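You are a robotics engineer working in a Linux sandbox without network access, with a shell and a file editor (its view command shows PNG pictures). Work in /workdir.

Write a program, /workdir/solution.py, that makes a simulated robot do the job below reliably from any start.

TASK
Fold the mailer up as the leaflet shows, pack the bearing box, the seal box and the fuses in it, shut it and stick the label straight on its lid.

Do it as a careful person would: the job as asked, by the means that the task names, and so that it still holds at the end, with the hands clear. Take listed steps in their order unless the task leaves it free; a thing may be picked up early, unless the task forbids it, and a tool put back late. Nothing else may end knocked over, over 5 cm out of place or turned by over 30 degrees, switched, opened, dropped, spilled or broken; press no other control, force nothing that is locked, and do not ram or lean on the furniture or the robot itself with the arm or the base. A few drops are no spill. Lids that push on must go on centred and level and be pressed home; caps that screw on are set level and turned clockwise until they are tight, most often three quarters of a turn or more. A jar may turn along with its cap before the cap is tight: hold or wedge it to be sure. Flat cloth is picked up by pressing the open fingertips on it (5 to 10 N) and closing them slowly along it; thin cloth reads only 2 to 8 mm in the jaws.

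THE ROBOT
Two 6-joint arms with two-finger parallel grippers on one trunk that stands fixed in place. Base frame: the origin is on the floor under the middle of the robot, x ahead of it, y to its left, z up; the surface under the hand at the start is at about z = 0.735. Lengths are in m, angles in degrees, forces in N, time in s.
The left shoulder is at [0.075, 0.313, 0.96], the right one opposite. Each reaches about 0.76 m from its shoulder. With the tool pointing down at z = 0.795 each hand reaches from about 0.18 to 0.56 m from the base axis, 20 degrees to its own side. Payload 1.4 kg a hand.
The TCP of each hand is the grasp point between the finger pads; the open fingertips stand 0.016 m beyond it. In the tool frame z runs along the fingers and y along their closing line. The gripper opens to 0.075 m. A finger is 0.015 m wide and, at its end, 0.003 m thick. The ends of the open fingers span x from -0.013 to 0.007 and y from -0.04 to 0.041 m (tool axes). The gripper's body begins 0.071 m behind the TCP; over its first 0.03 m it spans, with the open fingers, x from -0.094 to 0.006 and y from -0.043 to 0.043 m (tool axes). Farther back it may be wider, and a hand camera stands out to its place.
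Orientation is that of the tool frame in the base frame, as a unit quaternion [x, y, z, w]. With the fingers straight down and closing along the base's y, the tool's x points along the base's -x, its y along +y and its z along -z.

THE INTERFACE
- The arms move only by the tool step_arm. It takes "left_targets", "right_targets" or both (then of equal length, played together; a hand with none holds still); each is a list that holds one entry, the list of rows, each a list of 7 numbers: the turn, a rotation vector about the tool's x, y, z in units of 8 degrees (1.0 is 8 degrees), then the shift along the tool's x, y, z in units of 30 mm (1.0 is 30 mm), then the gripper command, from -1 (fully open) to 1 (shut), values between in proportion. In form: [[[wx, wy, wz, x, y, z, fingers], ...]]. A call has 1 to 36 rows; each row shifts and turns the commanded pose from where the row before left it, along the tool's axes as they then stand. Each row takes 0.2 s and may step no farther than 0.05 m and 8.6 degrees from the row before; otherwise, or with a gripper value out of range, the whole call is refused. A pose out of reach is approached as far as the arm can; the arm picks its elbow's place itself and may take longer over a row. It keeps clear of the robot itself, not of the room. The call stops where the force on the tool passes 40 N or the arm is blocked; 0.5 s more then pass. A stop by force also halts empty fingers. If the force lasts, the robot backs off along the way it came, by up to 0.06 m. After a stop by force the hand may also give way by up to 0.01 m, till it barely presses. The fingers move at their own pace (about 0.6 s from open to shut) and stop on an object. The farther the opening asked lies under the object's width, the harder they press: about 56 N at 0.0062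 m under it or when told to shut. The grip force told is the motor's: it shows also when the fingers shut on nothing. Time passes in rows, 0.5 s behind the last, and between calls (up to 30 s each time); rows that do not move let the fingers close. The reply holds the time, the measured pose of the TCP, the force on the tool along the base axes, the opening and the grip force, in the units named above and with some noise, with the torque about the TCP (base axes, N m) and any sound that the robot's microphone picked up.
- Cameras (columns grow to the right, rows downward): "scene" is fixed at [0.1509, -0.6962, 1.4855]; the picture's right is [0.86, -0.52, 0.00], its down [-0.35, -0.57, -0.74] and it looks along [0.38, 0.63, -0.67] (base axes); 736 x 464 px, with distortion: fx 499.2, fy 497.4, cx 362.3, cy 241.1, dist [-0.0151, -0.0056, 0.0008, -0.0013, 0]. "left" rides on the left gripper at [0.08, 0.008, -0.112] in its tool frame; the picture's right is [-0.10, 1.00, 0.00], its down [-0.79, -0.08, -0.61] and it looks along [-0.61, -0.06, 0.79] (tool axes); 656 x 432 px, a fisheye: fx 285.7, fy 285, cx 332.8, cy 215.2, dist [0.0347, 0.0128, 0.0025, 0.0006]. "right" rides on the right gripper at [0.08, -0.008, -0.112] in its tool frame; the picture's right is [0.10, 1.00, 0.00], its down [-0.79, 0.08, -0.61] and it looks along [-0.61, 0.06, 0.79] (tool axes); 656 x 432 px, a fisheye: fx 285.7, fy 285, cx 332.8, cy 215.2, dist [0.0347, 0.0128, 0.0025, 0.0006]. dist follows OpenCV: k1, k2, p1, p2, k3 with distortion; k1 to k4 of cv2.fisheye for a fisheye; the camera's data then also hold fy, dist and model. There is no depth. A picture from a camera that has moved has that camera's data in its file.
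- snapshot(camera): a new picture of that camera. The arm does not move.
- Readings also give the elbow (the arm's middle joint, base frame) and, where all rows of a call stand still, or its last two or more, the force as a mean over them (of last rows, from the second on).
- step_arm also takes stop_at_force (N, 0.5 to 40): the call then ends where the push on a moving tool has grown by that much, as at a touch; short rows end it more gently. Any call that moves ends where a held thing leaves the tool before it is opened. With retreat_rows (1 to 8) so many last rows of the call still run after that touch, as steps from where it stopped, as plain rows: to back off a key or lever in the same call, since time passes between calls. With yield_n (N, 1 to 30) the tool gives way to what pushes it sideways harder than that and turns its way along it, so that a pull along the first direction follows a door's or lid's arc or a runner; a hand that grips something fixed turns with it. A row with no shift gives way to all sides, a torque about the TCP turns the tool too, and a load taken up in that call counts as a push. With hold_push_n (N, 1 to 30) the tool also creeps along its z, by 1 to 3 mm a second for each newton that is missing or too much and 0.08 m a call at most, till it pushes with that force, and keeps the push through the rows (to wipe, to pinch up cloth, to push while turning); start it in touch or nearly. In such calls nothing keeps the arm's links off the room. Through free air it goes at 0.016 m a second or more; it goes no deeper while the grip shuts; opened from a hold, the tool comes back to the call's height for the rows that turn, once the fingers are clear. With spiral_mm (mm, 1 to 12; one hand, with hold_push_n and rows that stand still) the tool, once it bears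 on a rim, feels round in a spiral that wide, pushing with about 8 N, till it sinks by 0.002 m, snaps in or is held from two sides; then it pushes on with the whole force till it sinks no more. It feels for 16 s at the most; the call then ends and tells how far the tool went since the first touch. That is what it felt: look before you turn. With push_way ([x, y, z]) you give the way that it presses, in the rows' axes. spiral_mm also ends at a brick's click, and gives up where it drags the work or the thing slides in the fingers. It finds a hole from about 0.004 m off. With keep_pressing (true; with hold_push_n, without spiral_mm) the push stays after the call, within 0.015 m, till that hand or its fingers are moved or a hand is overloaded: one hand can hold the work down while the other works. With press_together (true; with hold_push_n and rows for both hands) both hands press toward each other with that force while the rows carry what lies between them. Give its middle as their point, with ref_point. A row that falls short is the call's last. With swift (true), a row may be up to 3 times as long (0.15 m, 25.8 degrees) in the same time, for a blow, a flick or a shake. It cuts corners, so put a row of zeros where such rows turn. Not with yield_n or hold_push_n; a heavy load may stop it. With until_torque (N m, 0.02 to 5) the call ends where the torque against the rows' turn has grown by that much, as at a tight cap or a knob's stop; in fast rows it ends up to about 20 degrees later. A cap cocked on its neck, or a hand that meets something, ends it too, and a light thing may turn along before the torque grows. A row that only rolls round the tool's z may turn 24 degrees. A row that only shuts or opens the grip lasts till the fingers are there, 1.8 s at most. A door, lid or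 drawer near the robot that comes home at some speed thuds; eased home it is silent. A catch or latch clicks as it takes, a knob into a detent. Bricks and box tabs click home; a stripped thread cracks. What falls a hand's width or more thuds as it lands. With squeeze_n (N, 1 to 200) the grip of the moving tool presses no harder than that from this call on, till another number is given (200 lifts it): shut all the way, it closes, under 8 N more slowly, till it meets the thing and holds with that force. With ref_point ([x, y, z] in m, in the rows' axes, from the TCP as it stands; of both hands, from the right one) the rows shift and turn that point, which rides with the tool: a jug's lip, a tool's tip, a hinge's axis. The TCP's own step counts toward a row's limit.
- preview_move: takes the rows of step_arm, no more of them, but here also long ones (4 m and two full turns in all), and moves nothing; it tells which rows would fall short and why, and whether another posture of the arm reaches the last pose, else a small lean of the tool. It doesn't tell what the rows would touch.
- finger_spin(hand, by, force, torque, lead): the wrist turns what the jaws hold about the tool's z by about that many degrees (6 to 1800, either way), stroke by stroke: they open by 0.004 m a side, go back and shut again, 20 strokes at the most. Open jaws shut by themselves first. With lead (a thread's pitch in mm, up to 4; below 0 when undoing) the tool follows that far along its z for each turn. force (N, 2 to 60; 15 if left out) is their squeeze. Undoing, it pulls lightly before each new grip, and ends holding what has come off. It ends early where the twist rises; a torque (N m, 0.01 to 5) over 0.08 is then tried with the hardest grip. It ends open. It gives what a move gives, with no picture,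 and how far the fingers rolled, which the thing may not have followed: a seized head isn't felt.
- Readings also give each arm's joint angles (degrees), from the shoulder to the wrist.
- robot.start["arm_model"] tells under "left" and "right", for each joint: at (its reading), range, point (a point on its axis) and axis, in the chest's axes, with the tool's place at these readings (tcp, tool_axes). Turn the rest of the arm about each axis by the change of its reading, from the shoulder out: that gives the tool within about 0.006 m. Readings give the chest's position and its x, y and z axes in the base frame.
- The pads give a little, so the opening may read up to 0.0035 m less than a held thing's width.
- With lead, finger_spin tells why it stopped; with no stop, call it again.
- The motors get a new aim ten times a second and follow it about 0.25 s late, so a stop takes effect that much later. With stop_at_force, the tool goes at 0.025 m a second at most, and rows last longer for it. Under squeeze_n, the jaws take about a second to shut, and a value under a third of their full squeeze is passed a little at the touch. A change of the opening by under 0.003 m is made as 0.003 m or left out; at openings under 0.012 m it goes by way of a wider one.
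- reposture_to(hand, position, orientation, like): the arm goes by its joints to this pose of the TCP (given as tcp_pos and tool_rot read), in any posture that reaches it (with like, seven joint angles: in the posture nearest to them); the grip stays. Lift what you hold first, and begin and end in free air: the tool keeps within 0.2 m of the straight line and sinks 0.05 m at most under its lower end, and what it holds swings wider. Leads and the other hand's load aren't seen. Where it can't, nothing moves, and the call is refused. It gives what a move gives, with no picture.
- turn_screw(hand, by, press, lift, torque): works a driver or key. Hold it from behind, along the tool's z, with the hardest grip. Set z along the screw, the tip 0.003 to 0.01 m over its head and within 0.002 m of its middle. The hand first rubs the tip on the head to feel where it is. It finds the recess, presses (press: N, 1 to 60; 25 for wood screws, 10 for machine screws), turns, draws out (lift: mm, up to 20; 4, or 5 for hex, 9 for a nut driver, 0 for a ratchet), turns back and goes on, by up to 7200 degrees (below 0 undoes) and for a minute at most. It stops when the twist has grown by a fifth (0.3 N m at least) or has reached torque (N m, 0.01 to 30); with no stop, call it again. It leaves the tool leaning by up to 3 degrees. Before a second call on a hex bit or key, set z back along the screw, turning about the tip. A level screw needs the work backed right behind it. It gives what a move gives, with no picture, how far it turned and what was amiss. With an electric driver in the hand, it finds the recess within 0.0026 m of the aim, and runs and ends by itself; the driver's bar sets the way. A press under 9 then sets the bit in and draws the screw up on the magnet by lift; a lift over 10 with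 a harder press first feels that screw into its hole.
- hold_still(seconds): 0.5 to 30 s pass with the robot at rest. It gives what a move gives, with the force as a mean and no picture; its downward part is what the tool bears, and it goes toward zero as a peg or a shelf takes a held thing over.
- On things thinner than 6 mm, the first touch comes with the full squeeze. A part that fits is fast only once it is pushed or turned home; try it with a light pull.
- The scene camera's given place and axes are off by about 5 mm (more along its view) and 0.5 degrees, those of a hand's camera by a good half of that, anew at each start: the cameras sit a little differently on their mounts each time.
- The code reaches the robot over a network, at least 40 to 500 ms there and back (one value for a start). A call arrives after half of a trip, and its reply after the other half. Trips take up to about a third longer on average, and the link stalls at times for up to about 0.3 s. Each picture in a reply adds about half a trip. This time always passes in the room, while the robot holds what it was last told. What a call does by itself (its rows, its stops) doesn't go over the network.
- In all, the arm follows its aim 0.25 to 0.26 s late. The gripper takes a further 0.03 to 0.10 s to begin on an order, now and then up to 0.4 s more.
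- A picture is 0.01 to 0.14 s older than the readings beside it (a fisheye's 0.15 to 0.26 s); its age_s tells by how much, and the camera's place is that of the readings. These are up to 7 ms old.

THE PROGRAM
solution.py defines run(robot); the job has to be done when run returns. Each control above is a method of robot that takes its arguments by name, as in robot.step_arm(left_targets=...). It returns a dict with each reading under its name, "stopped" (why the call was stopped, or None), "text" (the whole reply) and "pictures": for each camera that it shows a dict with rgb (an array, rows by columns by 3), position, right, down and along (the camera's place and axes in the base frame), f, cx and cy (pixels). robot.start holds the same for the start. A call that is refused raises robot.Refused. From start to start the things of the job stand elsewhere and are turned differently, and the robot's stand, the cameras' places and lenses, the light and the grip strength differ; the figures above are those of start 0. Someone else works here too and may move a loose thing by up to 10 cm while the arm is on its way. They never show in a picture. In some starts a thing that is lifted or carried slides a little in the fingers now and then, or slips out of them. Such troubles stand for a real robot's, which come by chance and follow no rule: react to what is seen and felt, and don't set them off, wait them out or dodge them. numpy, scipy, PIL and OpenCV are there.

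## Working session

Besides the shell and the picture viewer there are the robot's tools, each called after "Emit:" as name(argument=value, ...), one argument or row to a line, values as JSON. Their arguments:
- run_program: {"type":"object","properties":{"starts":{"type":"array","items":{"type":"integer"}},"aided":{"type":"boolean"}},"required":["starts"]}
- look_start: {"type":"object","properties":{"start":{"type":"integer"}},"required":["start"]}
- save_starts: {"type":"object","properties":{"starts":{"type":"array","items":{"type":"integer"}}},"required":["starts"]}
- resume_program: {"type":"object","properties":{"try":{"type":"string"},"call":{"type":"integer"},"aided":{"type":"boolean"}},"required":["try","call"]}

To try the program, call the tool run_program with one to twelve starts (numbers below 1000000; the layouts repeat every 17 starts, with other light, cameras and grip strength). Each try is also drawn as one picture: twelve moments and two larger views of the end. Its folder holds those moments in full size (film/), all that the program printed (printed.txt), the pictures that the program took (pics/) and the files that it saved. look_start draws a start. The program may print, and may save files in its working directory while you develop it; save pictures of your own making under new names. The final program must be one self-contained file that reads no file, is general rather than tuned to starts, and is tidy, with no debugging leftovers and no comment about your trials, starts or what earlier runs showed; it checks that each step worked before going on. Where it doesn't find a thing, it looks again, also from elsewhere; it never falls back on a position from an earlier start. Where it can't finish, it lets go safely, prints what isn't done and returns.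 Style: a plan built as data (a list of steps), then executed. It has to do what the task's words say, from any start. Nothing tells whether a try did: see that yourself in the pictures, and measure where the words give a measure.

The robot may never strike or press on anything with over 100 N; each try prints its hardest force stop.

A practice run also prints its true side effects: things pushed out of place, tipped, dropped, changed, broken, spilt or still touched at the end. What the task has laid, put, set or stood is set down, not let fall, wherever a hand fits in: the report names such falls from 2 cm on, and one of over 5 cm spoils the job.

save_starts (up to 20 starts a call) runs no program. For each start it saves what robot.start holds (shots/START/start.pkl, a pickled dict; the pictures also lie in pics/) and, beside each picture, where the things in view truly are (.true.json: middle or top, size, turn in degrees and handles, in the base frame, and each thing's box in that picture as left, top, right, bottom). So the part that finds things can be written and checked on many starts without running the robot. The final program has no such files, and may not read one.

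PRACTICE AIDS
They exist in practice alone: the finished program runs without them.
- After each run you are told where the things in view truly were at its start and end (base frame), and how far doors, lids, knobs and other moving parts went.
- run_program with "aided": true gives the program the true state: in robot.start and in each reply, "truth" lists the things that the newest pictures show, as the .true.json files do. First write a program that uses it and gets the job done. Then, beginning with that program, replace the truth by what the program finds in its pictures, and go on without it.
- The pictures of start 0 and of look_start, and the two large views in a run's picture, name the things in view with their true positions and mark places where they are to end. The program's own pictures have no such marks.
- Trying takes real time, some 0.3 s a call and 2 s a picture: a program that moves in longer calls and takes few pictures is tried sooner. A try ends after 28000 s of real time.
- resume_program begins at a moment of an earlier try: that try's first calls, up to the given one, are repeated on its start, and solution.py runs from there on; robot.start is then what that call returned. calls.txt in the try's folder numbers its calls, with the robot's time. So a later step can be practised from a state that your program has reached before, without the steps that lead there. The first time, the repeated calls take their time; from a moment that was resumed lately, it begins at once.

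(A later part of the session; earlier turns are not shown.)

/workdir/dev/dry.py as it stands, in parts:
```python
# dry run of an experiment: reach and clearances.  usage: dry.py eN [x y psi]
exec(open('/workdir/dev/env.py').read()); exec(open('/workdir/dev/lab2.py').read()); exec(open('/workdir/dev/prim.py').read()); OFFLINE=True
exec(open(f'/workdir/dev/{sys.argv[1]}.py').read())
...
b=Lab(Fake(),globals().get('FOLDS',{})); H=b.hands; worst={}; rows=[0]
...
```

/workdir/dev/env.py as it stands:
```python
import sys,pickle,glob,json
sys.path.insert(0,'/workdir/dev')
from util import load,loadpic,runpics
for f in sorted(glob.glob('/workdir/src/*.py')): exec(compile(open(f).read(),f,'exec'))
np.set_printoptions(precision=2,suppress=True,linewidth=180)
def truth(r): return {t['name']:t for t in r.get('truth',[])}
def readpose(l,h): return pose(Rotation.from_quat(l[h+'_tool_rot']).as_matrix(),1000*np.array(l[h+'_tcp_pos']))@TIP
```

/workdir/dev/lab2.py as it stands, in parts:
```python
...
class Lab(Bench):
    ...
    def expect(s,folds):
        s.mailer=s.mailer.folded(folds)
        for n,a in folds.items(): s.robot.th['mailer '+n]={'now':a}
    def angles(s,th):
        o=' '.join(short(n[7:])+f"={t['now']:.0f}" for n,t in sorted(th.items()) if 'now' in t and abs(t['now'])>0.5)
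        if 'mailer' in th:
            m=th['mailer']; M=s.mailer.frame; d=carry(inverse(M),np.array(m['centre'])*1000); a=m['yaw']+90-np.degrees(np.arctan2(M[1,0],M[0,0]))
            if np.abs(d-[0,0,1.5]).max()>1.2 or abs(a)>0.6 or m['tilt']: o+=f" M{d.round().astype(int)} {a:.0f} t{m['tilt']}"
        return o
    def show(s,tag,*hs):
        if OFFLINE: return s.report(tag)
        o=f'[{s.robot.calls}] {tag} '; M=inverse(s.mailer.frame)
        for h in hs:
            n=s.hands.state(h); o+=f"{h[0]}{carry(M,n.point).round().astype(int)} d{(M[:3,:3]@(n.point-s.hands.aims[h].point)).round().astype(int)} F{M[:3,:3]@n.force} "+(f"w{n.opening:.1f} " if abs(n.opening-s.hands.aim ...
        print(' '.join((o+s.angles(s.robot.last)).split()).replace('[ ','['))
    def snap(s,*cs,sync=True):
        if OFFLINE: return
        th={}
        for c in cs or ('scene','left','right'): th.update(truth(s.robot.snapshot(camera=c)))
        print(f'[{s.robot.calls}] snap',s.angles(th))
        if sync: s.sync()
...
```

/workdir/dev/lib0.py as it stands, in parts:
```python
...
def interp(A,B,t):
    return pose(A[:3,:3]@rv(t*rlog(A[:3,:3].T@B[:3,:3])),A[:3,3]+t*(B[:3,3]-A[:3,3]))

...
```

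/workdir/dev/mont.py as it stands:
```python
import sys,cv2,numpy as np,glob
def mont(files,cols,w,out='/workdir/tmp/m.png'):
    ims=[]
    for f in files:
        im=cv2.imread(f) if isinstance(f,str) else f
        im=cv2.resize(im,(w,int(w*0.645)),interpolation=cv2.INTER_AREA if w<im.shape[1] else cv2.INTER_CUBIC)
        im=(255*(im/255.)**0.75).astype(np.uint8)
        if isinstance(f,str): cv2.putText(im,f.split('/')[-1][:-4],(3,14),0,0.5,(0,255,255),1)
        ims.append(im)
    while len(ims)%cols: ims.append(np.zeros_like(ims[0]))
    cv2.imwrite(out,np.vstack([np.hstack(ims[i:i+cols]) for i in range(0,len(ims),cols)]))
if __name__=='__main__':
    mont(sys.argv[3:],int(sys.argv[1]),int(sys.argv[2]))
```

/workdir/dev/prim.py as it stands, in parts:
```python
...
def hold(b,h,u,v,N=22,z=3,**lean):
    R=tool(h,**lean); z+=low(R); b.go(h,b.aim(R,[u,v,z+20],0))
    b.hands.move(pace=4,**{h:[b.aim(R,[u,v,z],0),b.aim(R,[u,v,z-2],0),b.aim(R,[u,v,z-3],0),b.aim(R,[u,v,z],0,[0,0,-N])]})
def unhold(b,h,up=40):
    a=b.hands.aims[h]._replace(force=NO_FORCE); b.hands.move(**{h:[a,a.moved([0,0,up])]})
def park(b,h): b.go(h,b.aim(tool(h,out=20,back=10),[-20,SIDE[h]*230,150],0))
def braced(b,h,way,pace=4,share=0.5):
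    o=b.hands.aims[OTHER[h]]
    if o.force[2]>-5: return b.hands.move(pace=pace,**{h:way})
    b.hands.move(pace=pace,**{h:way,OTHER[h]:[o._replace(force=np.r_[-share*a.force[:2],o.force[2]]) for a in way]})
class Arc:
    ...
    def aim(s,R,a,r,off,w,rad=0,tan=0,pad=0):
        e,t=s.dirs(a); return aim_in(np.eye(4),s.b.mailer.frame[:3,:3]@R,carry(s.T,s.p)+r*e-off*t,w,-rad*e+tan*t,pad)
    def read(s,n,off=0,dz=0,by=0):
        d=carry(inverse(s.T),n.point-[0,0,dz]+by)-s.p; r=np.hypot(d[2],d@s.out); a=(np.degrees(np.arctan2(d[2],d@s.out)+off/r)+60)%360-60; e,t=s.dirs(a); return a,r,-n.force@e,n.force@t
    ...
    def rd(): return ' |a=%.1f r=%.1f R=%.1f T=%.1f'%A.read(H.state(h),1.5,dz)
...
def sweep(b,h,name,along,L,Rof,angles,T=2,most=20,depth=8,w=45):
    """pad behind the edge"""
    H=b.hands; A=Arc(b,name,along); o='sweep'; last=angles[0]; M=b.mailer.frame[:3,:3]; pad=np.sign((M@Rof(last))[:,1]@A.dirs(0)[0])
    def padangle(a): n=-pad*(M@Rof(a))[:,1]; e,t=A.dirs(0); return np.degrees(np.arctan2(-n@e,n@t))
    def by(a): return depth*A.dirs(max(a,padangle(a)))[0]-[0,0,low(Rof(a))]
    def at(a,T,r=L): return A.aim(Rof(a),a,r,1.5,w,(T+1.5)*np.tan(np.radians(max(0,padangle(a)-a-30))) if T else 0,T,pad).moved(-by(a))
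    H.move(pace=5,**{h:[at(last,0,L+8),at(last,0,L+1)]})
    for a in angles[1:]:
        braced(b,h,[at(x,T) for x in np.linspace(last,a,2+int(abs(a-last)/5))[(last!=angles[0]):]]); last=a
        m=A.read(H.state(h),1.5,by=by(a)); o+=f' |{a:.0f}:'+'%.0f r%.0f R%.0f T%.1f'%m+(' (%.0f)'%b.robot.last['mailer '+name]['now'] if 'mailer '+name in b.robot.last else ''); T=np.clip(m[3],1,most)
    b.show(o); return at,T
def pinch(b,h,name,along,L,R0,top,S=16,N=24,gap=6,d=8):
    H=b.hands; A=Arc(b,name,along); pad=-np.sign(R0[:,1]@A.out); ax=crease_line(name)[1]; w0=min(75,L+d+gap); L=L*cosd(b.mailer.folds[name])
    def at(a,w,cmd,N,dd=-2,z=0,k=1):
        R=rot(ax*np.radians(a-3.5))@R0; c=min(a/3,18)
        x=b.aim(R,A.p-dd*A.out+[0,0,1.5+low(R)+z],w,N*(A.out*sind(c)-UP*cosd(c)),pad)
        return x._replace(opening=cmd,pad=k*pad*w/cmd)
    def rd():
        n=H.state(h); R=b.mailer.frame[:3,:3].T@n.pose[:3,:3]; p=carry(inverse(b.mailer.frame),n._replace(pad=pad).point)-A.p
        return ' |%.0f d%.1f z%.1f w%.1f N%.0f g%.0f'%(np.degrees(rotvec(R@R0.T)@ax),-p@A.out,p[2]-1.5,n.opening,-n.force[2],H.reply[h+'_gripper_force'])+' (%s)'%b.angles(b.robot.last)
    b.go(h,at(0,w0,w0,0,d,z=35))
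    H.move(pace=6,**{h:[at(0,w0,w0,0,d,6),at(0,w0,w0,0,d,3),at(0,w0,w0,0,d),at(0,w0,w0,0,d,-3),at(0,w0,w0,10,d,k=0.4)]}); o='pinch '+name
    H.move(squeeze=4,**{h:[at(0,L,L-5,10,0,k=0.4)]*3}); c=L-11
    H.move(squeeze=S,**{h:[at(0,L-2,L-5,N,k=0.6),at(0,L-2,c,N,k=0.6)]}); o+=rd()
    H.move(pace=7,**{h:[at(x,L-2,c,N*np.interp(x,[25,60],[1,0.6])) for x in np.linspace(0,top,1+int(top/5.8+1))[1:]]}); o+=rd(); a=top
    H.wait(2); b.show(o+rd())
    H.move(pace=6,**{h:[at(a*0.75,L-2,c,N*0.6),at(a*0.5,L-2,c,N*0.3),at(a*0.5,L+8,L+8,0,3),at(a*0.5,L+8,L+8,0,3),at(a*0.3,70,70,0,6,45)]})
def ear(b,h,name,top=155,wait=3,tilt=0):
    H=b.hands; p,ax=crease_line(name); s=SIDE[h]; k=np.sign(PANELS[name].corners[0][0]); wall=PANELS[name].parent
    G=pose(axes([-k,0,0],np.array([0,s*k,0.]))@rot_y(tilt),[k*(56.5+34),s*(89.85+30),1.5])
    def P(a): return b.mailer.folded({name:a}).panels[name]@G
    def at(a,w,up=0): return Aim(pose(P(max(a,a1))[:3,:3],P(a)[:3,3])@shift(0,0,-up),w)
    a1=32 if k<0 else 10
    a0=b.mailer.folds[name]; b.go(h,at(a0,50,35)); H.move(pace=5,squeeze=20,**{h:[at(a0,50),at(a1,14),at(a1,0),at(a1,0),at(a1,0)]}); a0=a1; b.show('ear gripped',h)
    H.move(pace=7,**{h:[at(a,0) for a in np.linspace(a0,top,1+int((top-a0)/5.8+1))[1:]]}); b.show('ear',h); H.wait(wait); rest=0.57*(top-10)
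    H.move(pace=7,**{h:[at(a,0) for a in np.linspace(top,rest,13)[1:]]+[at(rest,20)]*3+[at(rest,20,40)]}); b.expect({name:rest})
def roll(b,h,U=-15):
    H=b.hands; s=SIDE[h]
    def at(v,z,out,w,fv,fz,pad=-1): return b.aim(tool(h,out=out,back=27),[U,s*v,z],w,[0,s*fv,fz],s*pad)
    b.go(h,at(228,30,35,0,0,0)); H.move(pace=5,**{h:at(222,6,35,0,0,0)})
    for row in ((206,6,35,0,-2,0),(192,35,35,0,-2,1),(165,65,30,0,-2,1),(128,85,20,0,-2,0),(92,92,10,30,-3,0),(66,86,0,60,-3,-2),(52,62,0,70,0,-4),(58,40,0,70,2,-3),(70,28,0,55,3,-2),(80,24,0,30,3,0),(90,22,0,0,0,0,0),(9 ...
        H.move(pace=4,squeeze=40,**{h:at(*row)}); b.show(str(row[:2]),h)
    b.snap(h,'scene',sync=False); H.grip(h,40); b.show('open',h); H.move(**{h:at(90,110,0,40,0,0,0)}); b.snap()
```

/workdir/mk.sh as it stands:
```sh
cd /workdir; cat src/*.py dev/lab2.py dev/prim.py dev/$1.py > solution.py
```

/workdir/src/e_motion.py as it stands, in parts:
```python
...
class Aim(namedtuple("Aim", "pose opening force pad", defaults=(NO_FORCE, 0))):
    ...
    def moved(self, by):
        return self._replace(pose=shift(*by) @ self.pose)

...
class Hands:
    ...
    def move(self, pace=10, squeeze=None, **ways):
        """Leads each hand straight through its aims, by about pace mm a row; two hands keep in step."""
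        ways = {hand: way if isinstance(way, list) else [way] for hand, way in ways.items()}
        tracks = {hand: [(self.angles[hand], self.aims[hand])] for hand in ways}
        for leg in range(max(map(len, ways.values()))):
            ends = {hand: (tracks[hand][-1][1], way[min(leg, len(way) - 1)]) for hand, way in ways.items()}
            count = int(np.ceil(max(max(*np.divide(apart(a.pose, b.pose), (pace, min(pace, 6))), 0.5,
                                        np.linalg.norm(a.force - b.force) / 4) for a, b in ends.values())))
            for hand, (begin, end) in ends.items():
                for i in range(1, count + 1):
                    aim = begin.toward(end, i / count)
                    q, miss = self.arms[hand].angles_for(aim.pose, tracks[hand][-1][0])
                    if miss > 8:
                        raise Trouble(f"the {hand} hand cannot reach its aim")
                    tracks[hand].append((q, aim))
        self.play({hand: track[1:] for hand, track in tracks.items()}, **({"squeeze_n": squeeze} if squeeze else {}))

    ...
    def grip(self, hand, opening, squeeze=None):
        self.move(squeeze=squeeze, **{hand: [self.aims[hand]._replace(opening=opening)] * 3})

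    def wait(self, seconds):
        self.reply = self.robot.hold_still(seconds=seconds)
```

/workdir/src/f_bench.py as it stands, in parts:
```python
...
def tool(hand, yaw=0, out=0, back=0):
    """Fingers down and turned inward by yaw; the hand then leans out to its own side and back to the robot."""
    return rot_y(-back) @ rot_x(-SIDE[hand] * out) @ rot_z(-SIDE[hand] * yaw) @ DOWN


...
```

```bash
cd /workdir && ls runs/027_start0/pics | grep png | tr '\n' ' '; python3 dev/mont.py 2 600 $(ls runs/027_start0/pics/*.png | tail -5 | sed -n '1p;2p;4p;5p')
```

```text
045_left.png 059_left.png 060_scene.png 079_left.png 080_scene.png 083_scene.png 084_left.png 085_right.png 
```

View /workdir/tmp/m.png

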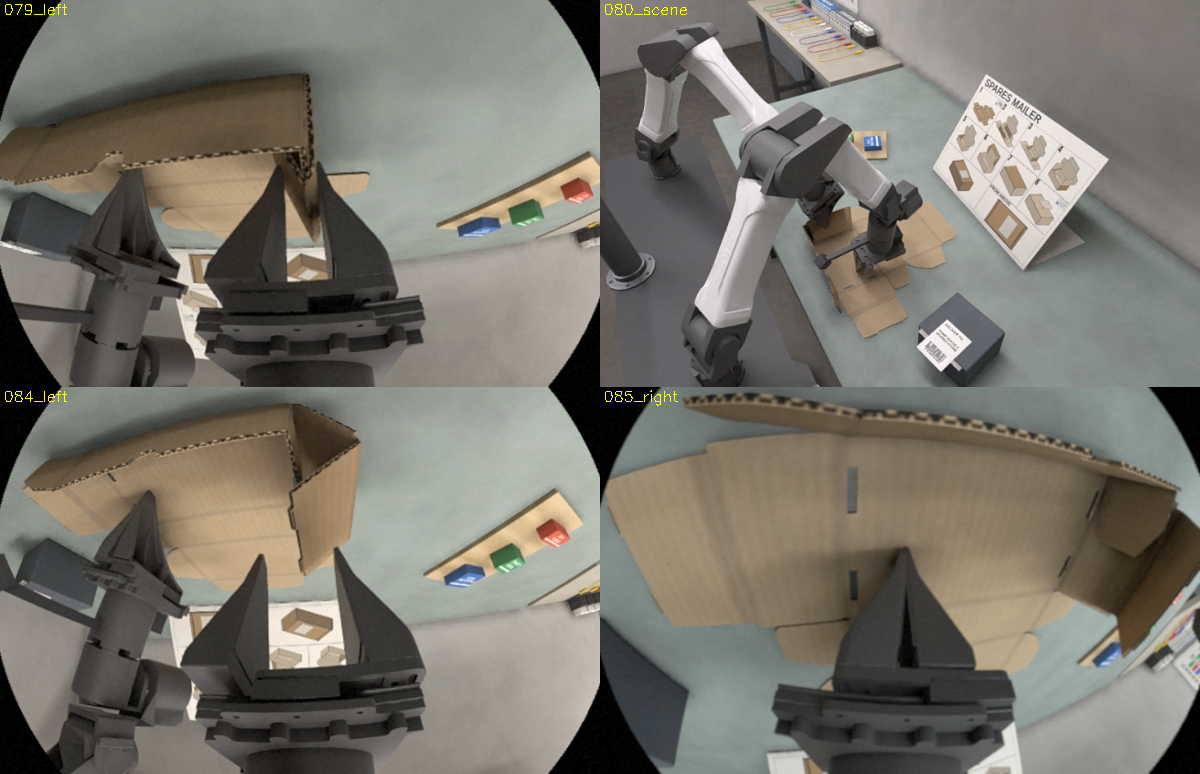

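```bash
cd /workdir
python3 - <<'E'
s=open('dev/prim.py').read()
a=s.index("    for row in ((206")
s=s[:a]+'''    H.move(pace=5,**{h:[at(*row) for row in ((206,6,35,0,-2,0),(192,35,35,0,-2,1),(165,65,30,0,-2,0),(128,85,20,0,-1.5,-1),(88,100,10,30,-1,0))]})
    for row in ((55,90,0,60,-1.5,-1.5),(42,62,0,70,0,-3),(48,40,0,70,1.5,-3),(62,26,0,60,2.5,-2),(74,20,0,40,3,-1),(80,18,0,26,1,0),(90,18,0,0,0,0,0),(90,18,0,0,0,0,0),(90,18,0,0,0,0,0)):
        H.move(pace=4,squeeze=200,**{h:at(*row)}); b.show(str(row[:2])+' g%.0f'%H.reply[h+'_gripper_force'],h)
    b.snap(h,sync=False); H.grip(h,40); b.show('open',h); H.move(**{h:at(90,110,0,40,0,0,0)}); b.snap()
'''
s=s.replace("+' (%s)'%b.angles(b.robot.last)","")
open('dev/prim.py','w').write(s)
E
cat > dev/e11.py <<'E'
FOLDS={'front wall':75,'left front ear':-12,'right front ear':-12}
def exp(b):
    H=b.hands; h='right'; o='left'; W='front wall'; V=-45
    Rof=lambda a:tool(h,yaw=90,out=np.interp(a,[120,165],[30,22]),back=np.interp(a,[40,100,165],[12,0,8]))
    H.move(**{h:b.aim(Rof(75),[-85,V,80],40,pad=np.sign(-Rof(0)[0,1]))})
    hold(b,o,u=18,v=45,out=25,back=-5,N=24)
    for top,t in ((135,30),(135,90),(165,3)):
        at,T=sweep(b,h,W,V,58.2,Rof,[b.mailer.folds[W]-7,110,top-10,top,top],T=3,w=40,most=25)
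        while t>0: H.wait(min(t,30)); t-=30
        b.show('waited',h)
        braced(b,h,[at(top-10,2),at(115,1),at(100,0),at(75,0),at(75,0).moved([0,0,30])],8); b.expect({W:90}); b.snap(h,'scene')
    unhold(b,o); h='left'; o='right'; park(b,o)
    pinch(b,h,'left inner wall',0,57.1,tool(h),44); b.expect({'left inner wall':17}); b.snap(h)
    hold(b,o,u=10,v=-60,out=15,back=0,N=22)
    ear(b,h,'left front ear',160,5); b.snap(h,'scene')
    roll(b,h)
E
python3 dev/dry.py e11 | sed 's/|.*[)T]//'|head -8; sh mk.sh e11
```

```text
sweep 3.0 
waited 
sweep 3.0 
waited 
sweep 3.0 arms=3 cmd=0
waited 
pinch left inner wall |-4 d-6.5 z-0.3 w46.1 N24 g0 |41 d-5.4 z2.9 w46.1 N18 g0 |41 d-5.4 z2.9 w46.1 N18 g0 arms=7 cmd=8 l:J4=6
ear gripped l:lfe=9
```

Emit:
resume_program(
  try="026_start0",
  call=23,
  aided=true,
)

```text
start 0: the program ran to its end; ended at 319 s after 63 calls; force stops 1, the hardest at 40 N; side effects: pk mailer left side is still touched; pk mailer left inner is still touched; picture: runs/028_start0/film.png
truly, at the start (base frame, m): mailer middle [0.364, -0.08, 0.736], turned -92.0 degrees; bearing box middle [0.63, 0.273, 0.753], turned 65.0 degrees; mailer inside top [0.368, -0.08, 0.738], turned -92.0 degrees; seal box middle [0.562, 0.324, 0.758], turned 54.0 degrees; fuses middle [0.493, 0.375, 0.755], turned 64.0 degrees; label middle [0.409, -0.417, 0.81], turned -79.0 degrees; mailer front wall middle [0.279, -0.077, 0.736], turned to 0.0 degrees (shut 90.0, open 0.0); mailer right front ear middle [0.276, -0.192, 0.736], turned to -0.0 degrees (shut 90.0, open 0.0); mailer right outer wall middle [0.36, -0.202, 0.736], turned to -0.0 degrees (shut 90.0, open 0.0); mailer right wall top middle [0.358, -0.235, 0.736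], turned to 0.0 degrees (shut 90.0, open 0.0); mailer back wall middle [0.449, -0.083, 0.736], turned to -0.0 degrees (shut 90.0, open 0.0); mailer right inner wall middle [0.357, -0.267, 0.736], turned to 0.0 degrees (shut 90.0, open 0.0); mailer right back ear middle [0.444, -0.198, 0.736], turned to 0.0 degrees (shut 90.0, open 0.0); mailer left front ear middle [0.283, 0.038, 0.736], turned to -0.0 degrees (shut 90.0, open 0.0); mailer left outer wall middle [0.368, 0.042, 0.736], turned to -0.0 degrees (shut 90.0, open 0.0); mailer left wall top middle [0.369, 0.075, 0.736], turned to 0.0 degrees (shut 90.0, open 0.0)
truly, at the end (base frame, m): mailer middle [0.365, -0.089, 0.737], turned -93.0 degrees; bearing box middle [0.63, 0.273, 0.753], turned 65.0 degrees; mailer inside top [0.369, -0.089, 0.738], turned -93.0 degrees; seal box middle [0.562, 0.324, 0.758], turned 54.0 degrees; fuses middle [0.493, 0.375, 0.755], turned 64.0 degrees; label middle [0.409, -0.417, 0.81], turned -79.0 degrees; mailer left inner wall middle [0.369, -0.015, 0.778], turned to 118.4 degrees (shut 90.0, open 0.0); mailer left front ear middle [0.33, 0.003, 0.771], turned to 89.4 degrees (shut 90.0, open 0.0); mailer left wall top middle [0.369, 0.003, 0.799], turned to 27.2 degrees (shut 90.0, open 0.0); mailer left outer wall middle [0.37, 0.004, 0.767], turned to 89.8 degrees (shut 90.0, open 0.0); mailer right outer wall middle [0.359, -0.211, 0.736], turned to 0.4 degrees (shut 90.0, open 0.0); mailer front wall middle [0.301, -0.086, 0.765], turned to 74.8 degrees (shut 90.0, open 0.0); mailer back wall middle [0.45, -0.093, 0.737], turned to 0.0 degrees (shut 90.0, open 0.0); mailer right back ear middle [0.443, -0.208, 0.736], turned to 0.3 degrees (shut 90.0, open 0.0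); mailer right front ear middle [0.29, -0.199, 0.762], turned to -12.2 degrees (shut 90.0, open 0.0); mailer right wall top middle [0.357, -0.243, 0.737], turned to -0.0 degrees (shut 90.0, open 0.0)
truly, parts that move: mailer front wall turns from 90 (shut) to 0 (open) degrees: 0 at the start, 0 to 86.2 on the way, 74.8 at the end; mailer right front ear turns from 90 (shut) to 0 (open) degrees: -0 at the start, -12.5 to -0 on the way, -12.2 at the end; mailer right outer wall turns from 90 (shut) to 0 (open) degrees: -0 at the start, -0 to 0.5 on the way, 0.4 at the end; mailer right wall top turns from 90 (shut) to 0 (open) degrees: 0 at the start, 0 to 0 on the way, -0 at the end; mailer back wall turns from 90 (shut) to 0 (open) degrees: -0 at the start, -0 to 0.1 on the way, 0 at the end; mailer right inner wall turns from 90 (shut) to 0 (open) degrees: 0 at the start, 0 to 0 on the way, -0 at the end; mailer right back ear turns from 90 (shut) to 0 (open) degrees: 0 at the start, 0 to 0.3 on the way, 0.3 at the end; mailer left front ear turns from 90 (shut) to 0 (open) degrees: -0 at the start, -12.5 to 157 on the way, 89.4 at the end
[8] sweep |110:127 r76 R1 T0.7 (86) |125:129 r63 R-0 T-0.2 (86) |135:138 r63 R1 T0.9 (86) |135:138 r63 R1 T1.1 (86) fw=86 lfe=-12 rfe=-12
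[9] waited r[-15 -42 42] d[7 3 1] F[0.2 0.2 -1.3] fw=86 lfe=-12 rfe=-12
[12] snap fw=72 lfe=-12 rfe=-12
[17] sweep |110:127 r76 R2 T1.6 (86) |125:132 r66 R-1 T-0.6 (86) |135:138 r63 R0 T0.3 (86) |135:138 r63 R0 T0.0 (86) fw=86 lfe=-12 rfe=-12
[20] waited r[-15 -43 42] d[7 2 1] F[-0. -0.2 -0.3] fw=86 lfe=-12 rfe=-12
[23] snap fw=73 lfe=-12 rfe=-12
[28] sweep |110:128 r75 R1 T0.6 (86) |155:157 r62 R0 T0.6 (86) |165:165 r61 R0 T1.3 (86) |165:166 r61 R0 T1.7 (86) fw=86 lfe=-12 rfe=-12
[29] waited r[-6 -45 18] d[2 0 0] F[0.2 0.1 -1.6] fw=86 lfe=-12 rfe=-12
[32] snap fw=73 lfe=-12 rfe=-12
[40] pinch left inner wall |-3 d-5.2 z-1.7 w52.9 N22 g12 |40 d-3.1 z0.4 w52.6 N18 g11 |40 d-3.0 z0.5 w52.6 N18 g11 fw=73 lfe=-12 liw=42 lwt=1 rfe=-12
[42] snap lfe=-12 liw=20 rfe=-12
[46] ear gripped l[-52 114 41] d[-1 -2 2] F[0.7 -0.3 -1.7] w2.5 fw=74 lfe=31 liw=20 rfe=-12
[47] ear l[-57 65 40] d[0 3 3] F[0.2 -0.4 -0.2] w2.5 fw=73 lfe=157 rfe=-12
[51] snap fw=72 lfe=86 rfe=-12
[55] (55, 90) g0 l[-14 47 96] d[1 -8 6] F[-0.7 -0.1 -0.4] fw=72 lfe=94 liw=51 low=92 lwt=10 rfe=-12
[56] (42, 62) g0 l[-15 42 62] d[0 0 0] F[-1.3 1. -0.5] fw=72 lfe=92 liw=88 low=90 lwt=12 rfe=-12
[57] (48, 40) g0 l[-15 45 48] d[0 -3 8] F[1.2 0.7 -5.9] fw=74 lfe=102 liw=106 low=91 lwt=8 rfe=-12
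[58] (62, 26) g1 l[-16 45 43] d[-1 -17 17] F[3.5 1.8 -9.1] fw=74 lfe=103 liw=110 low=94 lwt=8 rfe=-12
[59] (74, 20) g2 l[-13 58 35] d[2 -16 15] F[2. 3.6 -5.2] fw=74 lfe=90 liw=122 low=90 lwt=13 rfe=-12
   >> stopped in row 1 (right hand): the force on the tool passed its limit at 40 N (the readings are from after the stop); the commanded pose is now the measured one
TROUBLE stopped in row 1 (right hand): the force on the tool passed its limit at 40 N (the readings are from after the stop); the commanded pose is now the measured one
[60] stop l[-11 72 35] d[0 0 0] F[-0.4 0.5 1. ] w31.0 r[10 -57 7] d[0 0 0] F[0.2 0.1 -0.1] fw=74 lfe=90 liw=121 low=90 lwt=21 rfe=-12 M[1 -7 2] -1 t0
[63] snap fw=75 lfe=89 liw=119 low=90 lwt=26 rfe=-12 M[ 1 -8  2] -1 t0
```

```bash
cd /workdir && python3 - <<'E'
s=open('dev/e11.py').read()
s=s.replace("((135,30),(135,90),(165,3))","((135,1),(135,90),(165,3))").replace("T=3,w=40,most=25","T=0.5,w=50,most=20,depth=15").replace("at(100,0),at(75,0),at(75,0).moved([0,0,30])","at(100,0),at(78,0),at(78,0).moved([0,0,35])").replace("back=0,N=22","back=0,N=15").replace("u=18,v=45,out=25,back=-5,N=24","u=18,v=50,out=25,back=-5,N=18")
open('dev/e11.py','w').write(s)
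s=open('dev/prim.py').read()
s=s.replace("at(last,0,L+8),at(last,0,L+1)","at(last,0,L+depth),at(last,0,L+1)").replace("np.linalg.norm(a.force","np.linalg.norm(a.force")
open('dev/prim.py','w').write(s)
s=open('src/e_motion.py').read()
s=s.replace("np.linalg.norm(a.force - b.force) / 4) for","np.linalg.norm(a.force - b.force) / 4, abs(a.opening - b.opening) / (1.5 * pace))\n                                    for")
open('src/e_motion.py','w').write(s)
E
python3 dev/dry.py e11 | sed 's/|.*[)T]//'|head -6; sh mk.sh e11
```

```text
sweep 1.0 
waited 
sweep 1.0 
waited 
sweep 1.0 arms=7 cmd=5 r:fw=10
waited 
```

Emit:
resume_program(
  try="026_start0",
  call=23,
  aided=true,
)

```text
start 0: the program ran to its end; ended at 247 s after 50 calls; force stops 0; side effects: pk mailer is still touched; pk mailer left front ear is still touched; picture: runs/029_start0/film.png
truly, at the start (base frame, m): mailer middle [0.364, -0.08, 0.736], turned -92.0 degrees; bearing box middle [0.63, 0.273, 0.753], turned 65.0 degrees; mailer inside top [0.368, -0.08, 0.738], turned -92.0 degrees; seal box middle [0.562, 0.324, 0.758], turned 54.0 degrees; fuses middle [0.493, 0.375, 0.755], turned 64.0 degrees; label middle [0.409, -0.417, 0.81], turned -79.0 degrees; mailer front wall middle [0.279, -0.077, 0.736], turned to 0.0 degrees (shut 90.0, open 0.0); mailer right front ear middle [0.276, -0.192, 0.736], turned to -0.0 degrees (shut 90.0, open 0.0); mailer right outer wall middle [0.36, -0.202, 0.736], turned to -0.0 degrees (shut 90.0, open 0.0); mailer right wall top middle [0.358, -0.235, 0.736], turned to 0.0 degrees (shut 90.0, open 0.0); mailer back wall middle [0.449, -0.083, 0.736], turned to -0.0 degrees (shut 90.0, open 0.0); mailer right inner wall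 middle [0.357, -0.267, 0.736], turned to 0.0 degrees (shut 90.0, open 0.0); mailer right back ear middle [0.444, -0.198, 0.736], turned to 0.0 degrees (shut 90.0, open 0.0); mailer left front ear middle [0.283, 0.038, 0.736], turned to -0.0 degrees (shut 90.0, open 0.0); mailer left outer wall middle [0.368, 0.042, 0.736], turned to -0.0 degrees (shut 90.0, open 0.0); mailer left wall top middle [0.369, 0.075, 0.736], turned to 0.0 degrees (shut 90.0, open 0.0)
truly, at the end (base frame, m): mailer middle [0.365, -0.08, 0.736], turned -92.0 degrees; bearing box middle [0.63, 0.273, 0.753], turned 65.0 degrees; mailer inside top [0.369, -0.081, 0.738], turned -92.0 degrees; seal box middle [0.562, 0.324, 0.758], turned 54.0 degrees; label middle [0.409, -0.417, 0.81], turned -79.0 degrees; mailer left front ear middle [0.332, -0.004, 0.764], turned to 126.3 degrees (shut 90.0, open 0.0); mailer right outer wall middle [0.36, -0.203, 0.737], turned to 0.1 degrees (shut 90.0, open 0.0); mailer front wall middle [0.309, -0.078, 0.765], turned to 91.5 degrees (shut 90.0, open 0.0); mailer left outer wall middle [0.369, 0.042, 0.736], turned to 0.0 degrees (shut 90.0, open 0.0); mailer right back ear middle [0.444, -0.198, 0.737], turned to 0.1 degrees (shut 90.0, open 0.0); mailer right front ear middle [0.288, -0.186, 0.765], turned to -41.9 degrees (shut 90.0, open 0.0); mailer right wall top middle [0.359, -0.235, 0.737], turned to -0.0 degrees (shut 90.0, open 0.0); mailer back wall middle [0.45, -0.084, 0.736], turned to 0.0 degrees (shut 90.0, open 0.0); mailer left wall top middle [0.371, 0.074, 0.737], turned to 0.2 degrees (shut 90.0, open 0.0); mailer right inner wall middle [0.357, -0.267, 0.737], turned to -0.0 degrees (shut 90.0, open 0.0); mailer left inner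 wall middle [0.372, 0.104, 0.746], turned to 19.6 degrees (shut 90.0, open 0.0)
truly, parts that move: mailer front wall turns from 90 (shut) to 0 (open) degrees: 0 at the start, 0 to 160.7 on the way, 91.5 at the end; mailer right front ear turns from 90 (shut) to 0 (open) degrees: -0 at the start, -77.1 to -0 on the way, -41.9 at the end; mailer right outer wall turns from 90 (shut) to 0 (open) degrees: -0 at the start, -0 to 0.1 on the way, 0.1 at the end; mailer right wall top turns from 90 (shut) to 0 (open) degrees: 0 at the start, 0 to 0 on the way, -0 at the end; mailer back wall turns from 90 (shut) to 0 (open) degrees: -0 at the start, -0 to -0 on the way, 0 at the end; mailer right inner wall turns from 90 (shut) to 0 (open) degrees: 0 at the start, 0 to 0 on the way, -0 at the end; mailer right back ear turns from 90 (shut) to 0 (open) degrees: 0 at the start, 0 to 0.1 on the way, 0.1 at the end; mailer left front ear turns from 90 (shut) to 0 (open) degrees: -0 at the start, -77.1 to 126.3 on the way, 126.3 at the end
[8] sweep |110:107 r58 R1 T1.4 (104) |125:122 r59 R1 T2.6 (120) |135:134 r60 R1 T3.3 (133) |135:137 r61 R0 T3.3 (135) fw=135 lfe=-12 rfe=-12
[9] waited r[-24 -43 36] d[3 2 1] F[2.2 -0. -2.9] fw=135 lfe=-12 rfe=-12
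[12] snap fw=86 lfe=-12 rfe=-12
[17] sweep |110:107 r58 R2 T1.7 (103) |125:123 r59 R1 T3.1 (122) |135:135 r59 R0 T3.6 (134) |135:138 r60 R-0 T3.1 (138) fw=138 lfe=-12 rfe=-12
[20] waited r[-22 -43 35] d[5 2 -1] F[2. -0. -2.2] fw=138 lfe=-12 rfe=-12
[23] snap fw=86 lfe=-12 rfe=-12
[28] sweep |110:107 r58 R2 T1.7 (104) |155:147 r58 R3 T8.8 (143) |165:154 r58 R4 T19.1 (149) |165:162 r59 R2 T24.3 (160) fw=160 lfe=-76 rfe=-76
[29] waited r[-15 -44 19] d[0 1 3] F[5.9 0.7 -23.6] fw=161 lfe=-77 rfe=-77
[32] snap fw=95 lfe=-42 rfe=-42
[40] pinch left inner wall |-3 d-4.9 z-0.9 w52.9 N23 g12 |40 d-3.3 z0.8 w52.6 N16 g10 |40 d-3.2 z0.9 w52.6 N16 g10 fw=95 lfe=-42 liw=42 lwt=1 rfe=-42 M[-1 2 2] 0 t0
[42] snap fw=95 lfe=-42 liw=20 rfe=-42 M[-2  1  2] 0 t0
[46] ear gripped l[-35 119 41] d[3 4 6] F[-0.2 -1.7 -3.7] w2.2 fw=94 lfe=31 liw=20 rfe=-42
   >> left hand out of reach, approached as far as the arm can: row 18 (row 18: the arm would meet the other arm; short by 0.003 m and 5.0 degrees)
TROUBLE a place was out of reach
[47] stop l[-28 69 41] d[0 0 0] F[0.1 0.3 0.2] w2.2 r[10 -58 4] d[0 2 1] F[0.1 -0.4 -14.3] fw=92 lfe=126 rfe=-42
[50] snap fw=92 lfe=126 liw=20 rfe=-42
```

```bash
cd /workdir
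sed -n '22,25p;33,37p' runs/029_start0/calls.txt | cut -c1-100
cat > dev/e11.py <<'E'
FOLDS={'front wall':86,'left front ear':-12,'right front ear':-12}
def exp(b):
    H=b.hands; unhold(b,'left'); h='left'; o='right'; park(b,o)
    pinch(b,h,'left inner wall',0,57.1,tool(h),44); b.expect({'left inner wall':17}); b.snap(h)
    hold(b,o,u=10,v=-80,out=25,back=0,N=15)
    ear(b,h,'left front ear',152,0.5); b.snap(h,'scene')
    roll(b,h)
E
sed -i 's/rest=0.57\*(top-10)/rest=0.63*(top-10)/' dev/prim.py; python3 dev/dry.py e11 | head -4; sh mk.sh e11
```

```text
22 55.8 s step_arm
23 58.5 s step_arm
24 59.6 s step_arm
25 60.9 s step_arm
33 78.4 s step_arm
34 78.7 s snapshot
35 79.0 s snapshot
36 81.4 s step_arm
37 84.2 s step_arm
pinch left inner wall |-4 d-6.5 z-0.3 w46.1 N24 g0 |41 d-5.4 z2.9 w46.1 N18 g0 |41 d-5.4 z2.9 w46.1 N18 g0 l:J4=5
ear gripped l:lfe=9
ear l:fw=9
(55, 90) g0 l:liw=8
```

Emit:
resume_program(
  try="029_start0",
  call=33,
  aided=true,
)

```text
start 0: the program ran to its end; ended at 93 s after 9 calls; force stops 1, the hardest at 40 N; side effects: none; picture: runs/030_start0/film.png
truly, at the start (base frame, m): mailer middle [0.364, -0.08, 0.736], turned -92.0 degrees; bearing box middle [0.63, 0.273, 0.753], turned 65.0 degrees; mailer inside top [0.368, -0.08, 0.738], turned -92.0 degrees; seal box middle [0.562, 0.324, 0.758], turned 54.0 degrees; fuses middle [0.493, 0.375, 0.755], turned 64.0 degrees; label middle [0.409, -0.417, 0.81], turned -79.0 degrees; mailer front wall middle [0.279, -0.077, 0.736], turned to 0.0 degrees (shut 90.0, open 0.0); mailer right front ear middle [0.276, -0.192, 0.736], turned to -0.0 degrees (shut 90.0, open 0.0); mailer right outer wall middle [0.36, -0.202, 0.736], turned to -0.0 degrees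 (shut 90.0, open 0.0); mailer right wall top middle [0.358, -0.235, 0.736], turned to 0.0 degrees (shut 90.0, open 0.0); mailer back wall middle [0.449, -0.083, 0.736], turned to -0.0 degrees (shut 90.0, open 0.0); mailer right inner wall middle [0.357, -0.267, 0.736], turned to 0.0 degrees (shut 90.0, open 0.0); mailer right back ear middle [0.444, -0.198, 0.736], turned to 0.0 degrees (shut 90.0, open 0.0); mailer left front ear middle [0.283, 0.038, 0.736], turned to -0.0 degrees (shut 90.0, open 0.0); mailer left outer wall middle [0.368, 0.042, 0.736], turned to -0.0 degrees (shut 90.0, open 0.0); mailer left wall top middle [0.369, 0.075, 0.736], turned to 0.0 degrees (shut 90.0, open 0.0)
truly, at the end (base frame, m): mailer middle [0.333, 0.049, 0.737], turned -94.0 degrees; bearing box middle [0.63, 0.273, 0.753], turned 65.0 degrees; mailer inside top [0.337, 0.048, 0.738], turned -94.0 degrees; seal box middle [0.562, 0.324, 0.758], turned 54.0 degrees; fuses middle [0.493, 0.375, 0.755], turned 64.0 degrees; label middle [0.409, -0.417, 0.81], turned -79.0 degrees; mailer left outer wall middle [0.343, 0.171, 0.737], turned to 0.7 degrees (shut 90.0, open 0.0); mailer left wall top middle [0.345, 0.203, 0.737], turned to 0.1 degrees (shut 90.0, open 0.0); mailer left back ear middle [0.426, 0.157, 0.737], turned to 0.3 degrees (shut 90.0, open 0.0); mailer left front ear middle [0.278, 0.167, 0.764], turned to -12.4 degrees (shut 90.0, open 0.0); mailer front wall middle [0.275, 0.053, 0.765], turned to 85.3 degrees (shut 90.0, open 0.0); mailer left inner wall middle [0.347, 0.235, 0.738], turned to 0.1 degrees (shut 90.0, open 0.0); mailer back wall middle [0.419, 0.042, 0.737], turned to 0.1 degrees (shut 90.0, open 0.0); mailer left lid wing middle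 [0.511, 0.139, 0.737], turned to 0.1 degrees (shut 90.0, open 0.0); mailer lid middle [0.502, 0.036, 0.737], turned to -0.2 degrees (shut 90.0, open 0.0); label feeder middle [0.451, -0.409, 0.772], turned -79.0 degrees
truly, parts that move: mailer front wall turns from 90 (shut) to 0 (open) degrees: 0 at the start, 0 to 135.3 on the way, 85.3 at the end; mailer right front ear turns from 90 (shut) to 0 (open) degrees: -0 at the start, -12.5 to -0 on the way, -12.5 at the end; mailer right outer wall turns from 90 (shut) to 0 (open) degrees: -0 at the start, -0 to 0.3 on the way, 0.2 at the end; mailer right wall top turns from 90 (shut) to 0 (open) degrees: 0 at the start, 0 to 0 on the way, 0 at the end; mailer back wall turns from 90 (shut) to 0 (open) degrees: -0 at the start, -0 to 0.1 on the way, 0.1 at the end; mailer right inner wall turns from 90 (shut) to 0 (open) degrees: 0 at the start, 0 to 0 on the way, 0 at the end; mailer right back ear turns from 90 (shut) to 0 (open) degrees: 0 at the start, 0 to 0.2 on the way, 0.2 at the end; mailer left front ear turns from 90 (shut) to 0 (open) degrees: -0 at the start, -12.5 to -0 on the way, -12.4 at the end
   >> stopped in row 5 (left hand): the force on the tool passed its limit at 40 N (the readings are from after the stop); the commanded pose is now the measured one
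TROUBLE stopped in row 5 (left hand): the force on the tool passed its limit at 40 N (the readings are from after the stop); the commanded pose is now the measured one
[6] stop l[-24 209 5] d[0 0 0] F[-0. -0.4 -0.3] w47.9 r[-17 -230 148] d[0 0 0] F[0.2 0.4 -0.8] fw=85 lfe=-12 low=1 M[-37 130 2] -2 t0
[9] snap fw=85 lfe=-12 low=1 M[-37 130   2] -2 t0
```

```bash
cd /workdir && cat > dev/e11.py <<'E'
FOLDS={'front wall':75,'left front ear':-12,'right front ear':-12}
def exp(b):
    H=b.hands; h='left'; o='right'; park(b,o)
    pinch(b,h,'left inner wall',0,57.1,tool(h),44); b.expect({'left inner wall':17}); b.snap(h)
    hold(b,o,u=10,v=-80,out=25,back=0,N=15); b.expect({'front wall':87})
    ear(b,h,'left front ear',152,0.5); unhold(b,o); b.snap(h,'scene'); hold(b,o,u=10,v=-80,out=25,back=0,N=15)
    roll(b,h)
E
python3 dev/dry.py e11 | tail -1; sh mk.sh e11
```

```text
time 83.0
```

Emit:
resume_program(
  try="026_start0",
  call=23,
  aided=true,
)

```text
start 0: the program ran to its end; ended at 148 s after 39 calls; force stops 0; side effects: pk mailer is still touched; picture: runs/031_start0/film.png
truly, at the start (base frame, m): mailer middle [0.364, -0.08, 0.736], turned -92.0 degrees; bearing box middle [0.63, 0.273, 0.753], turned 65.0 degrees; mailer inside top [0.368, -0.08, 0.738], turned -92.0 degrees; seal box middle [0.562, 0.324, 0.758], turned 54.0 degrees; fuses middle [0.493, 0.375, 0.755], turned 64.0 degrees; label middle [0.409, -0.417, 0.81], turned -79.0 degrees; mailer front wall middle [0.279, -0.077, 0.736], turned to 0.0 degrees (shut 90.0, open 0.0); mailer right front ear middle [0.276, -0.192, 0.736], turned to -0.0 degrees (shut 90.0, open 0.0); mailer right outer wall middle [0.36, -0.202, 0.736], turned to -0.0 degrees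 (shut 90.0, open 0.0); mailer right wall top middle [0.358, -0.235, 0.736], turned to 0.0 degrees (shut 90.0, open 0.0); mailer back wall middle [0.449, -0.083, 0.736], turned to -0.0 degrees (shut 90.0, open 0.0); mailer right inner wall middle [0.357, -0.267, 0.736], turned to 0.0 degrees (shut 90.0, open 0.0); mailer right back ear middle [0.444, -0.198, 0.736], turned to 0.0 degrees (shut 90.0, open 0.0); mailer left front ear middle [0.283, 0.038, 0.736], turned to -0.0 degrees (shut 90.0, open 0.0); mailer left outer wall middle [0.368, 0.042, 0.736], turned to -0.0 degrees (shut 90.0, open 0.0); mailer left wall top middle [0.369, 0.075, 0.736], turned to 0.0 degrees (shut 90.0, open 0.0)
truly, at the end (base frame, m): mailer middle [0.365, -0.08, 0.736], turned -93.0 degrees; bearing box middle [0.63, 0.273, 0.753], turned 65.0 degrees; mailer inside top [0.369, -0.08, 0.738], turned -93.0 degrees; seal box middle [0.562, 0.324, 0.758], turned 54.0 degrees; fuses middle [0.493, 0.375, 0.755], turned 64.0 degrees; label middle [0.409, -0.417, 0.81], turned -79.0 degrees; mailer right outer wall middle [0.359, -0.202, 0.737], turned to 0.3 degrees (shut 90.0, open 0.0); mailer left inner wall middle [0.371, 0.024, 0.799], turned to 78.7 degrees (shut 90.0, open 0.0); mailer right wall top middle [0.357, -0.235, 0.737], turned to -0.0 degrees (shut 90.0, open 0.0); mailer right front ear middle [0.295, -0.191, 0.764], turned to -12.4 degrees (shut 90.0, open 0.0); mailer right back ear middle [0.443, -0.199, 0.737], turned to 0.2 degrees (shut 90.0, open 0.0); mailer left wall top middle [0.372, 0.05, 0.786], turned to 28.0 degrees (shut 90.0, open 0.0); mailer left front ear middle [0.336, 0.015, 0.766], turned to 83.1 degrees (shut 90.0, open 0.0); mailer right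 inner wall middle [0.355, -0.266, 0.737], turned to -0.0 degrees (shut 90.0, open 0.0); mailer left outer wall middle [0.371, 0.031, 0.759], turned to 51.7 degrees (shut 90.0, open 0.0); mailer front wall middle [0.307, -0.077, 0.765], turned to 85.5 degrees (shut 90.0, open 0.0)
truly, parts that move: mailer front wall turns from 90 (shut) to 0 (open) degrees: 0 at the start, 0 to 86.4 on the way, 85.5 at the end; mailer right front ear turns from 90 (shut) to 0 (open) degrees: -0 at the start, -12.5 to -0 on the way, -12.4 at the end; mailer right outer wall turns from 90 (shut) to 0 (open) degrees: -0 at the start, -0 to 0.3 on the way, 0.3 at the end; mailer right wall top turns from 90 (shut) to 0 (open) degrees: 0 at the start, 0 to 0 on the way, -0 at the end; mailer back wall turns from 90 (shut) to 0 (open) degrees: -0 at the start, -0 to -0 on the way, 0 at the end; mailer right inner wall turns from 90 (shut) to 0 (open) degrees: 0 at the start, 0 to 0 on the way, -0 at the end; mailer right back ear turns from 90 (shut) to 0 (open) degrees: 0 at the start, 0 to 0.2 on the way, 0.2 at the end; mailer left front ear turns from 90 (shut) to 0 (open) degrees: -0 at the start, -12.5 to 151 on the way, 83.1 at the end
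[7] pinch left inner wall |-3 d-4.9 z-1.1 w52.6 N23 g16 |40 d-3.1 z0.4 w52.6 N16 g15 |40 d-3.1 z0.5 w52.6 N16 g15 fw=75 lfe=-12 liw=42 lwt=1 rfe=-12 M[0 2 2] -1 t0
[9] snap fw=75 lfe=-12 liw=20 rfe=-12
[13] ear gripped l[-40 122 41] d[2 6 5] F[0.1 -2.1 -3.8] w2.2 fw=86 lfe=31 liw=20 rfe=-12
[14] ear l[-42 56 41] d[2 -7 5] F[-0. 0.4 -2.7] w2.2 fw=86 lfe=151 rfe=-12
[19] snap fw=86 lfe=82 rfe=-12
[25] (55, 90) g0 l[-15 48 95] d[0 -7 5] F[0.3 -1.2 -2.6] fw=84 lfe=90 liw=51 low=90 lwt=11 rfe=-12
[26] (42, 62) g0 l[-16 40 62] d[-1 -2 0] F[-0.6 0.4 -2.2] fw=84 lfe=90 liw=88 low=90 lwt=13 rfe=-12
[27] (48, 40) g0 l[-15 56 39] d[0 8 -1] F[0. 0.2 -3.9] fw=84 lfe=89 liw=121 low=86 lwt=12 rfe=-12
[28] (62, 26) g1 l[-15 67 27] d[0 5 1] F[0.9 1. -4.7] fw=85 lfe=90 liw=139 low=90 lwt=12 rfe=-12
[29] (74, 20) g1 l[-14 71 27] d[1 -3 7] F[1.7 2. -5.1] fw=85 lfe=90 liw=138 low=90 lwt=15 rfe=-12 M[1 2 1] -1 t0
[30] (80, 18) g1 l[-13 71 26] d[2 -9 8] F[1.2 1.2 -2.8] fw=85 lfe=90 liw=138 low=90 lwt=16 rfe=-12 M[1 2 1] -1 t0
[31] (90, 18) g50 l[-13 92 26] d[2 2 8] F[1.8 -1.6 -5.3] w7.9 fw=86 lfe=90 liw=125 low=91 lwt=54 rfe=-12 M[1 2 1] -1 t0
[32] (90, 18) g49 l[-14 92 26] d[1 2 8] F[1.8 -1.6 -5.3] w7.9 fw=86 lfe=90 liw=124 low=91 lwt=55 rfe=-12 M[1 2 1] -1 t0
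[33] (90, 18) g50 l[-14 92 26] d[1 2 8] F[1.8 -1.6 -5.3] w7.9 fw=86 lfe=90 liw=124 low=91 lwt=55 rfe=-12 M[1 2 1] -1 t0
[34] snap fw=86 lfe=90 liw=124 low=91 lwt=55 rfe=-12 M[1 2 1] -1 t0
[35] open l[-12 85 25] d[3 -5 7] F[1.2 -0.5 -3.9] fw=86 lfe=89 liw=112 low=88 lwt=38 rfe=-12 M[1 2 1] -1 t0
[39] snap fw=86 lfe=83 liw=79 low=52 lwt=28 rfe=-12 M[1 2 1] -1 t0
```

```bash
cd /workdir && python3 - <<'E'
s=open('dev/prim.py').read()
s=s.replace("S=16,N=24,gap=6,d=8","S=16,N=24,gap=6,d=7,under=2")
s=s.replace("at(0,w0,w0,10,d,k=0.4)]})","at(0,w0,w0,13,d,k=0.5)]})")
s=s.replace("""    H.move(squeeze=4,**{h:[at(0,L,L-5,10,0,k=0.4)]*3}); c=L-11
    H.move(squeeze=S,**{h:[at(0,L-2,L-5,N,k=0.6),at(0,L-2,c,N,k=0.6)]}); o+=rd()
""","""    c=L-under; H.move(squeeze=200,pace=2.5,**{h:[at(0,L+2,c,13,2,k=0.5)]*2}); o+=rd()
    H.move(**{h:[at(0,L+2,c,N,k=0.7)]}); o+=rd()
""").replace("dd=-2","dd=2").replace("L-2,c","L+2,c")
open('dev/prim.py','w').write(s)
E
sed -i "s/pinch(b,h,'left inner wall',0,57.1,tool(h),44); b.expect({'left inner wall':17})/pinch(b,h,'left wall top',0,63.8,tool(h),44); b.expect({'left wall top':20})/; s/152,0.5/156,0.5/" dev/e11.py
python3 dev/dry.py e11 | tail -1; sh mk.sh e11
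```

```text
time 83.0
```

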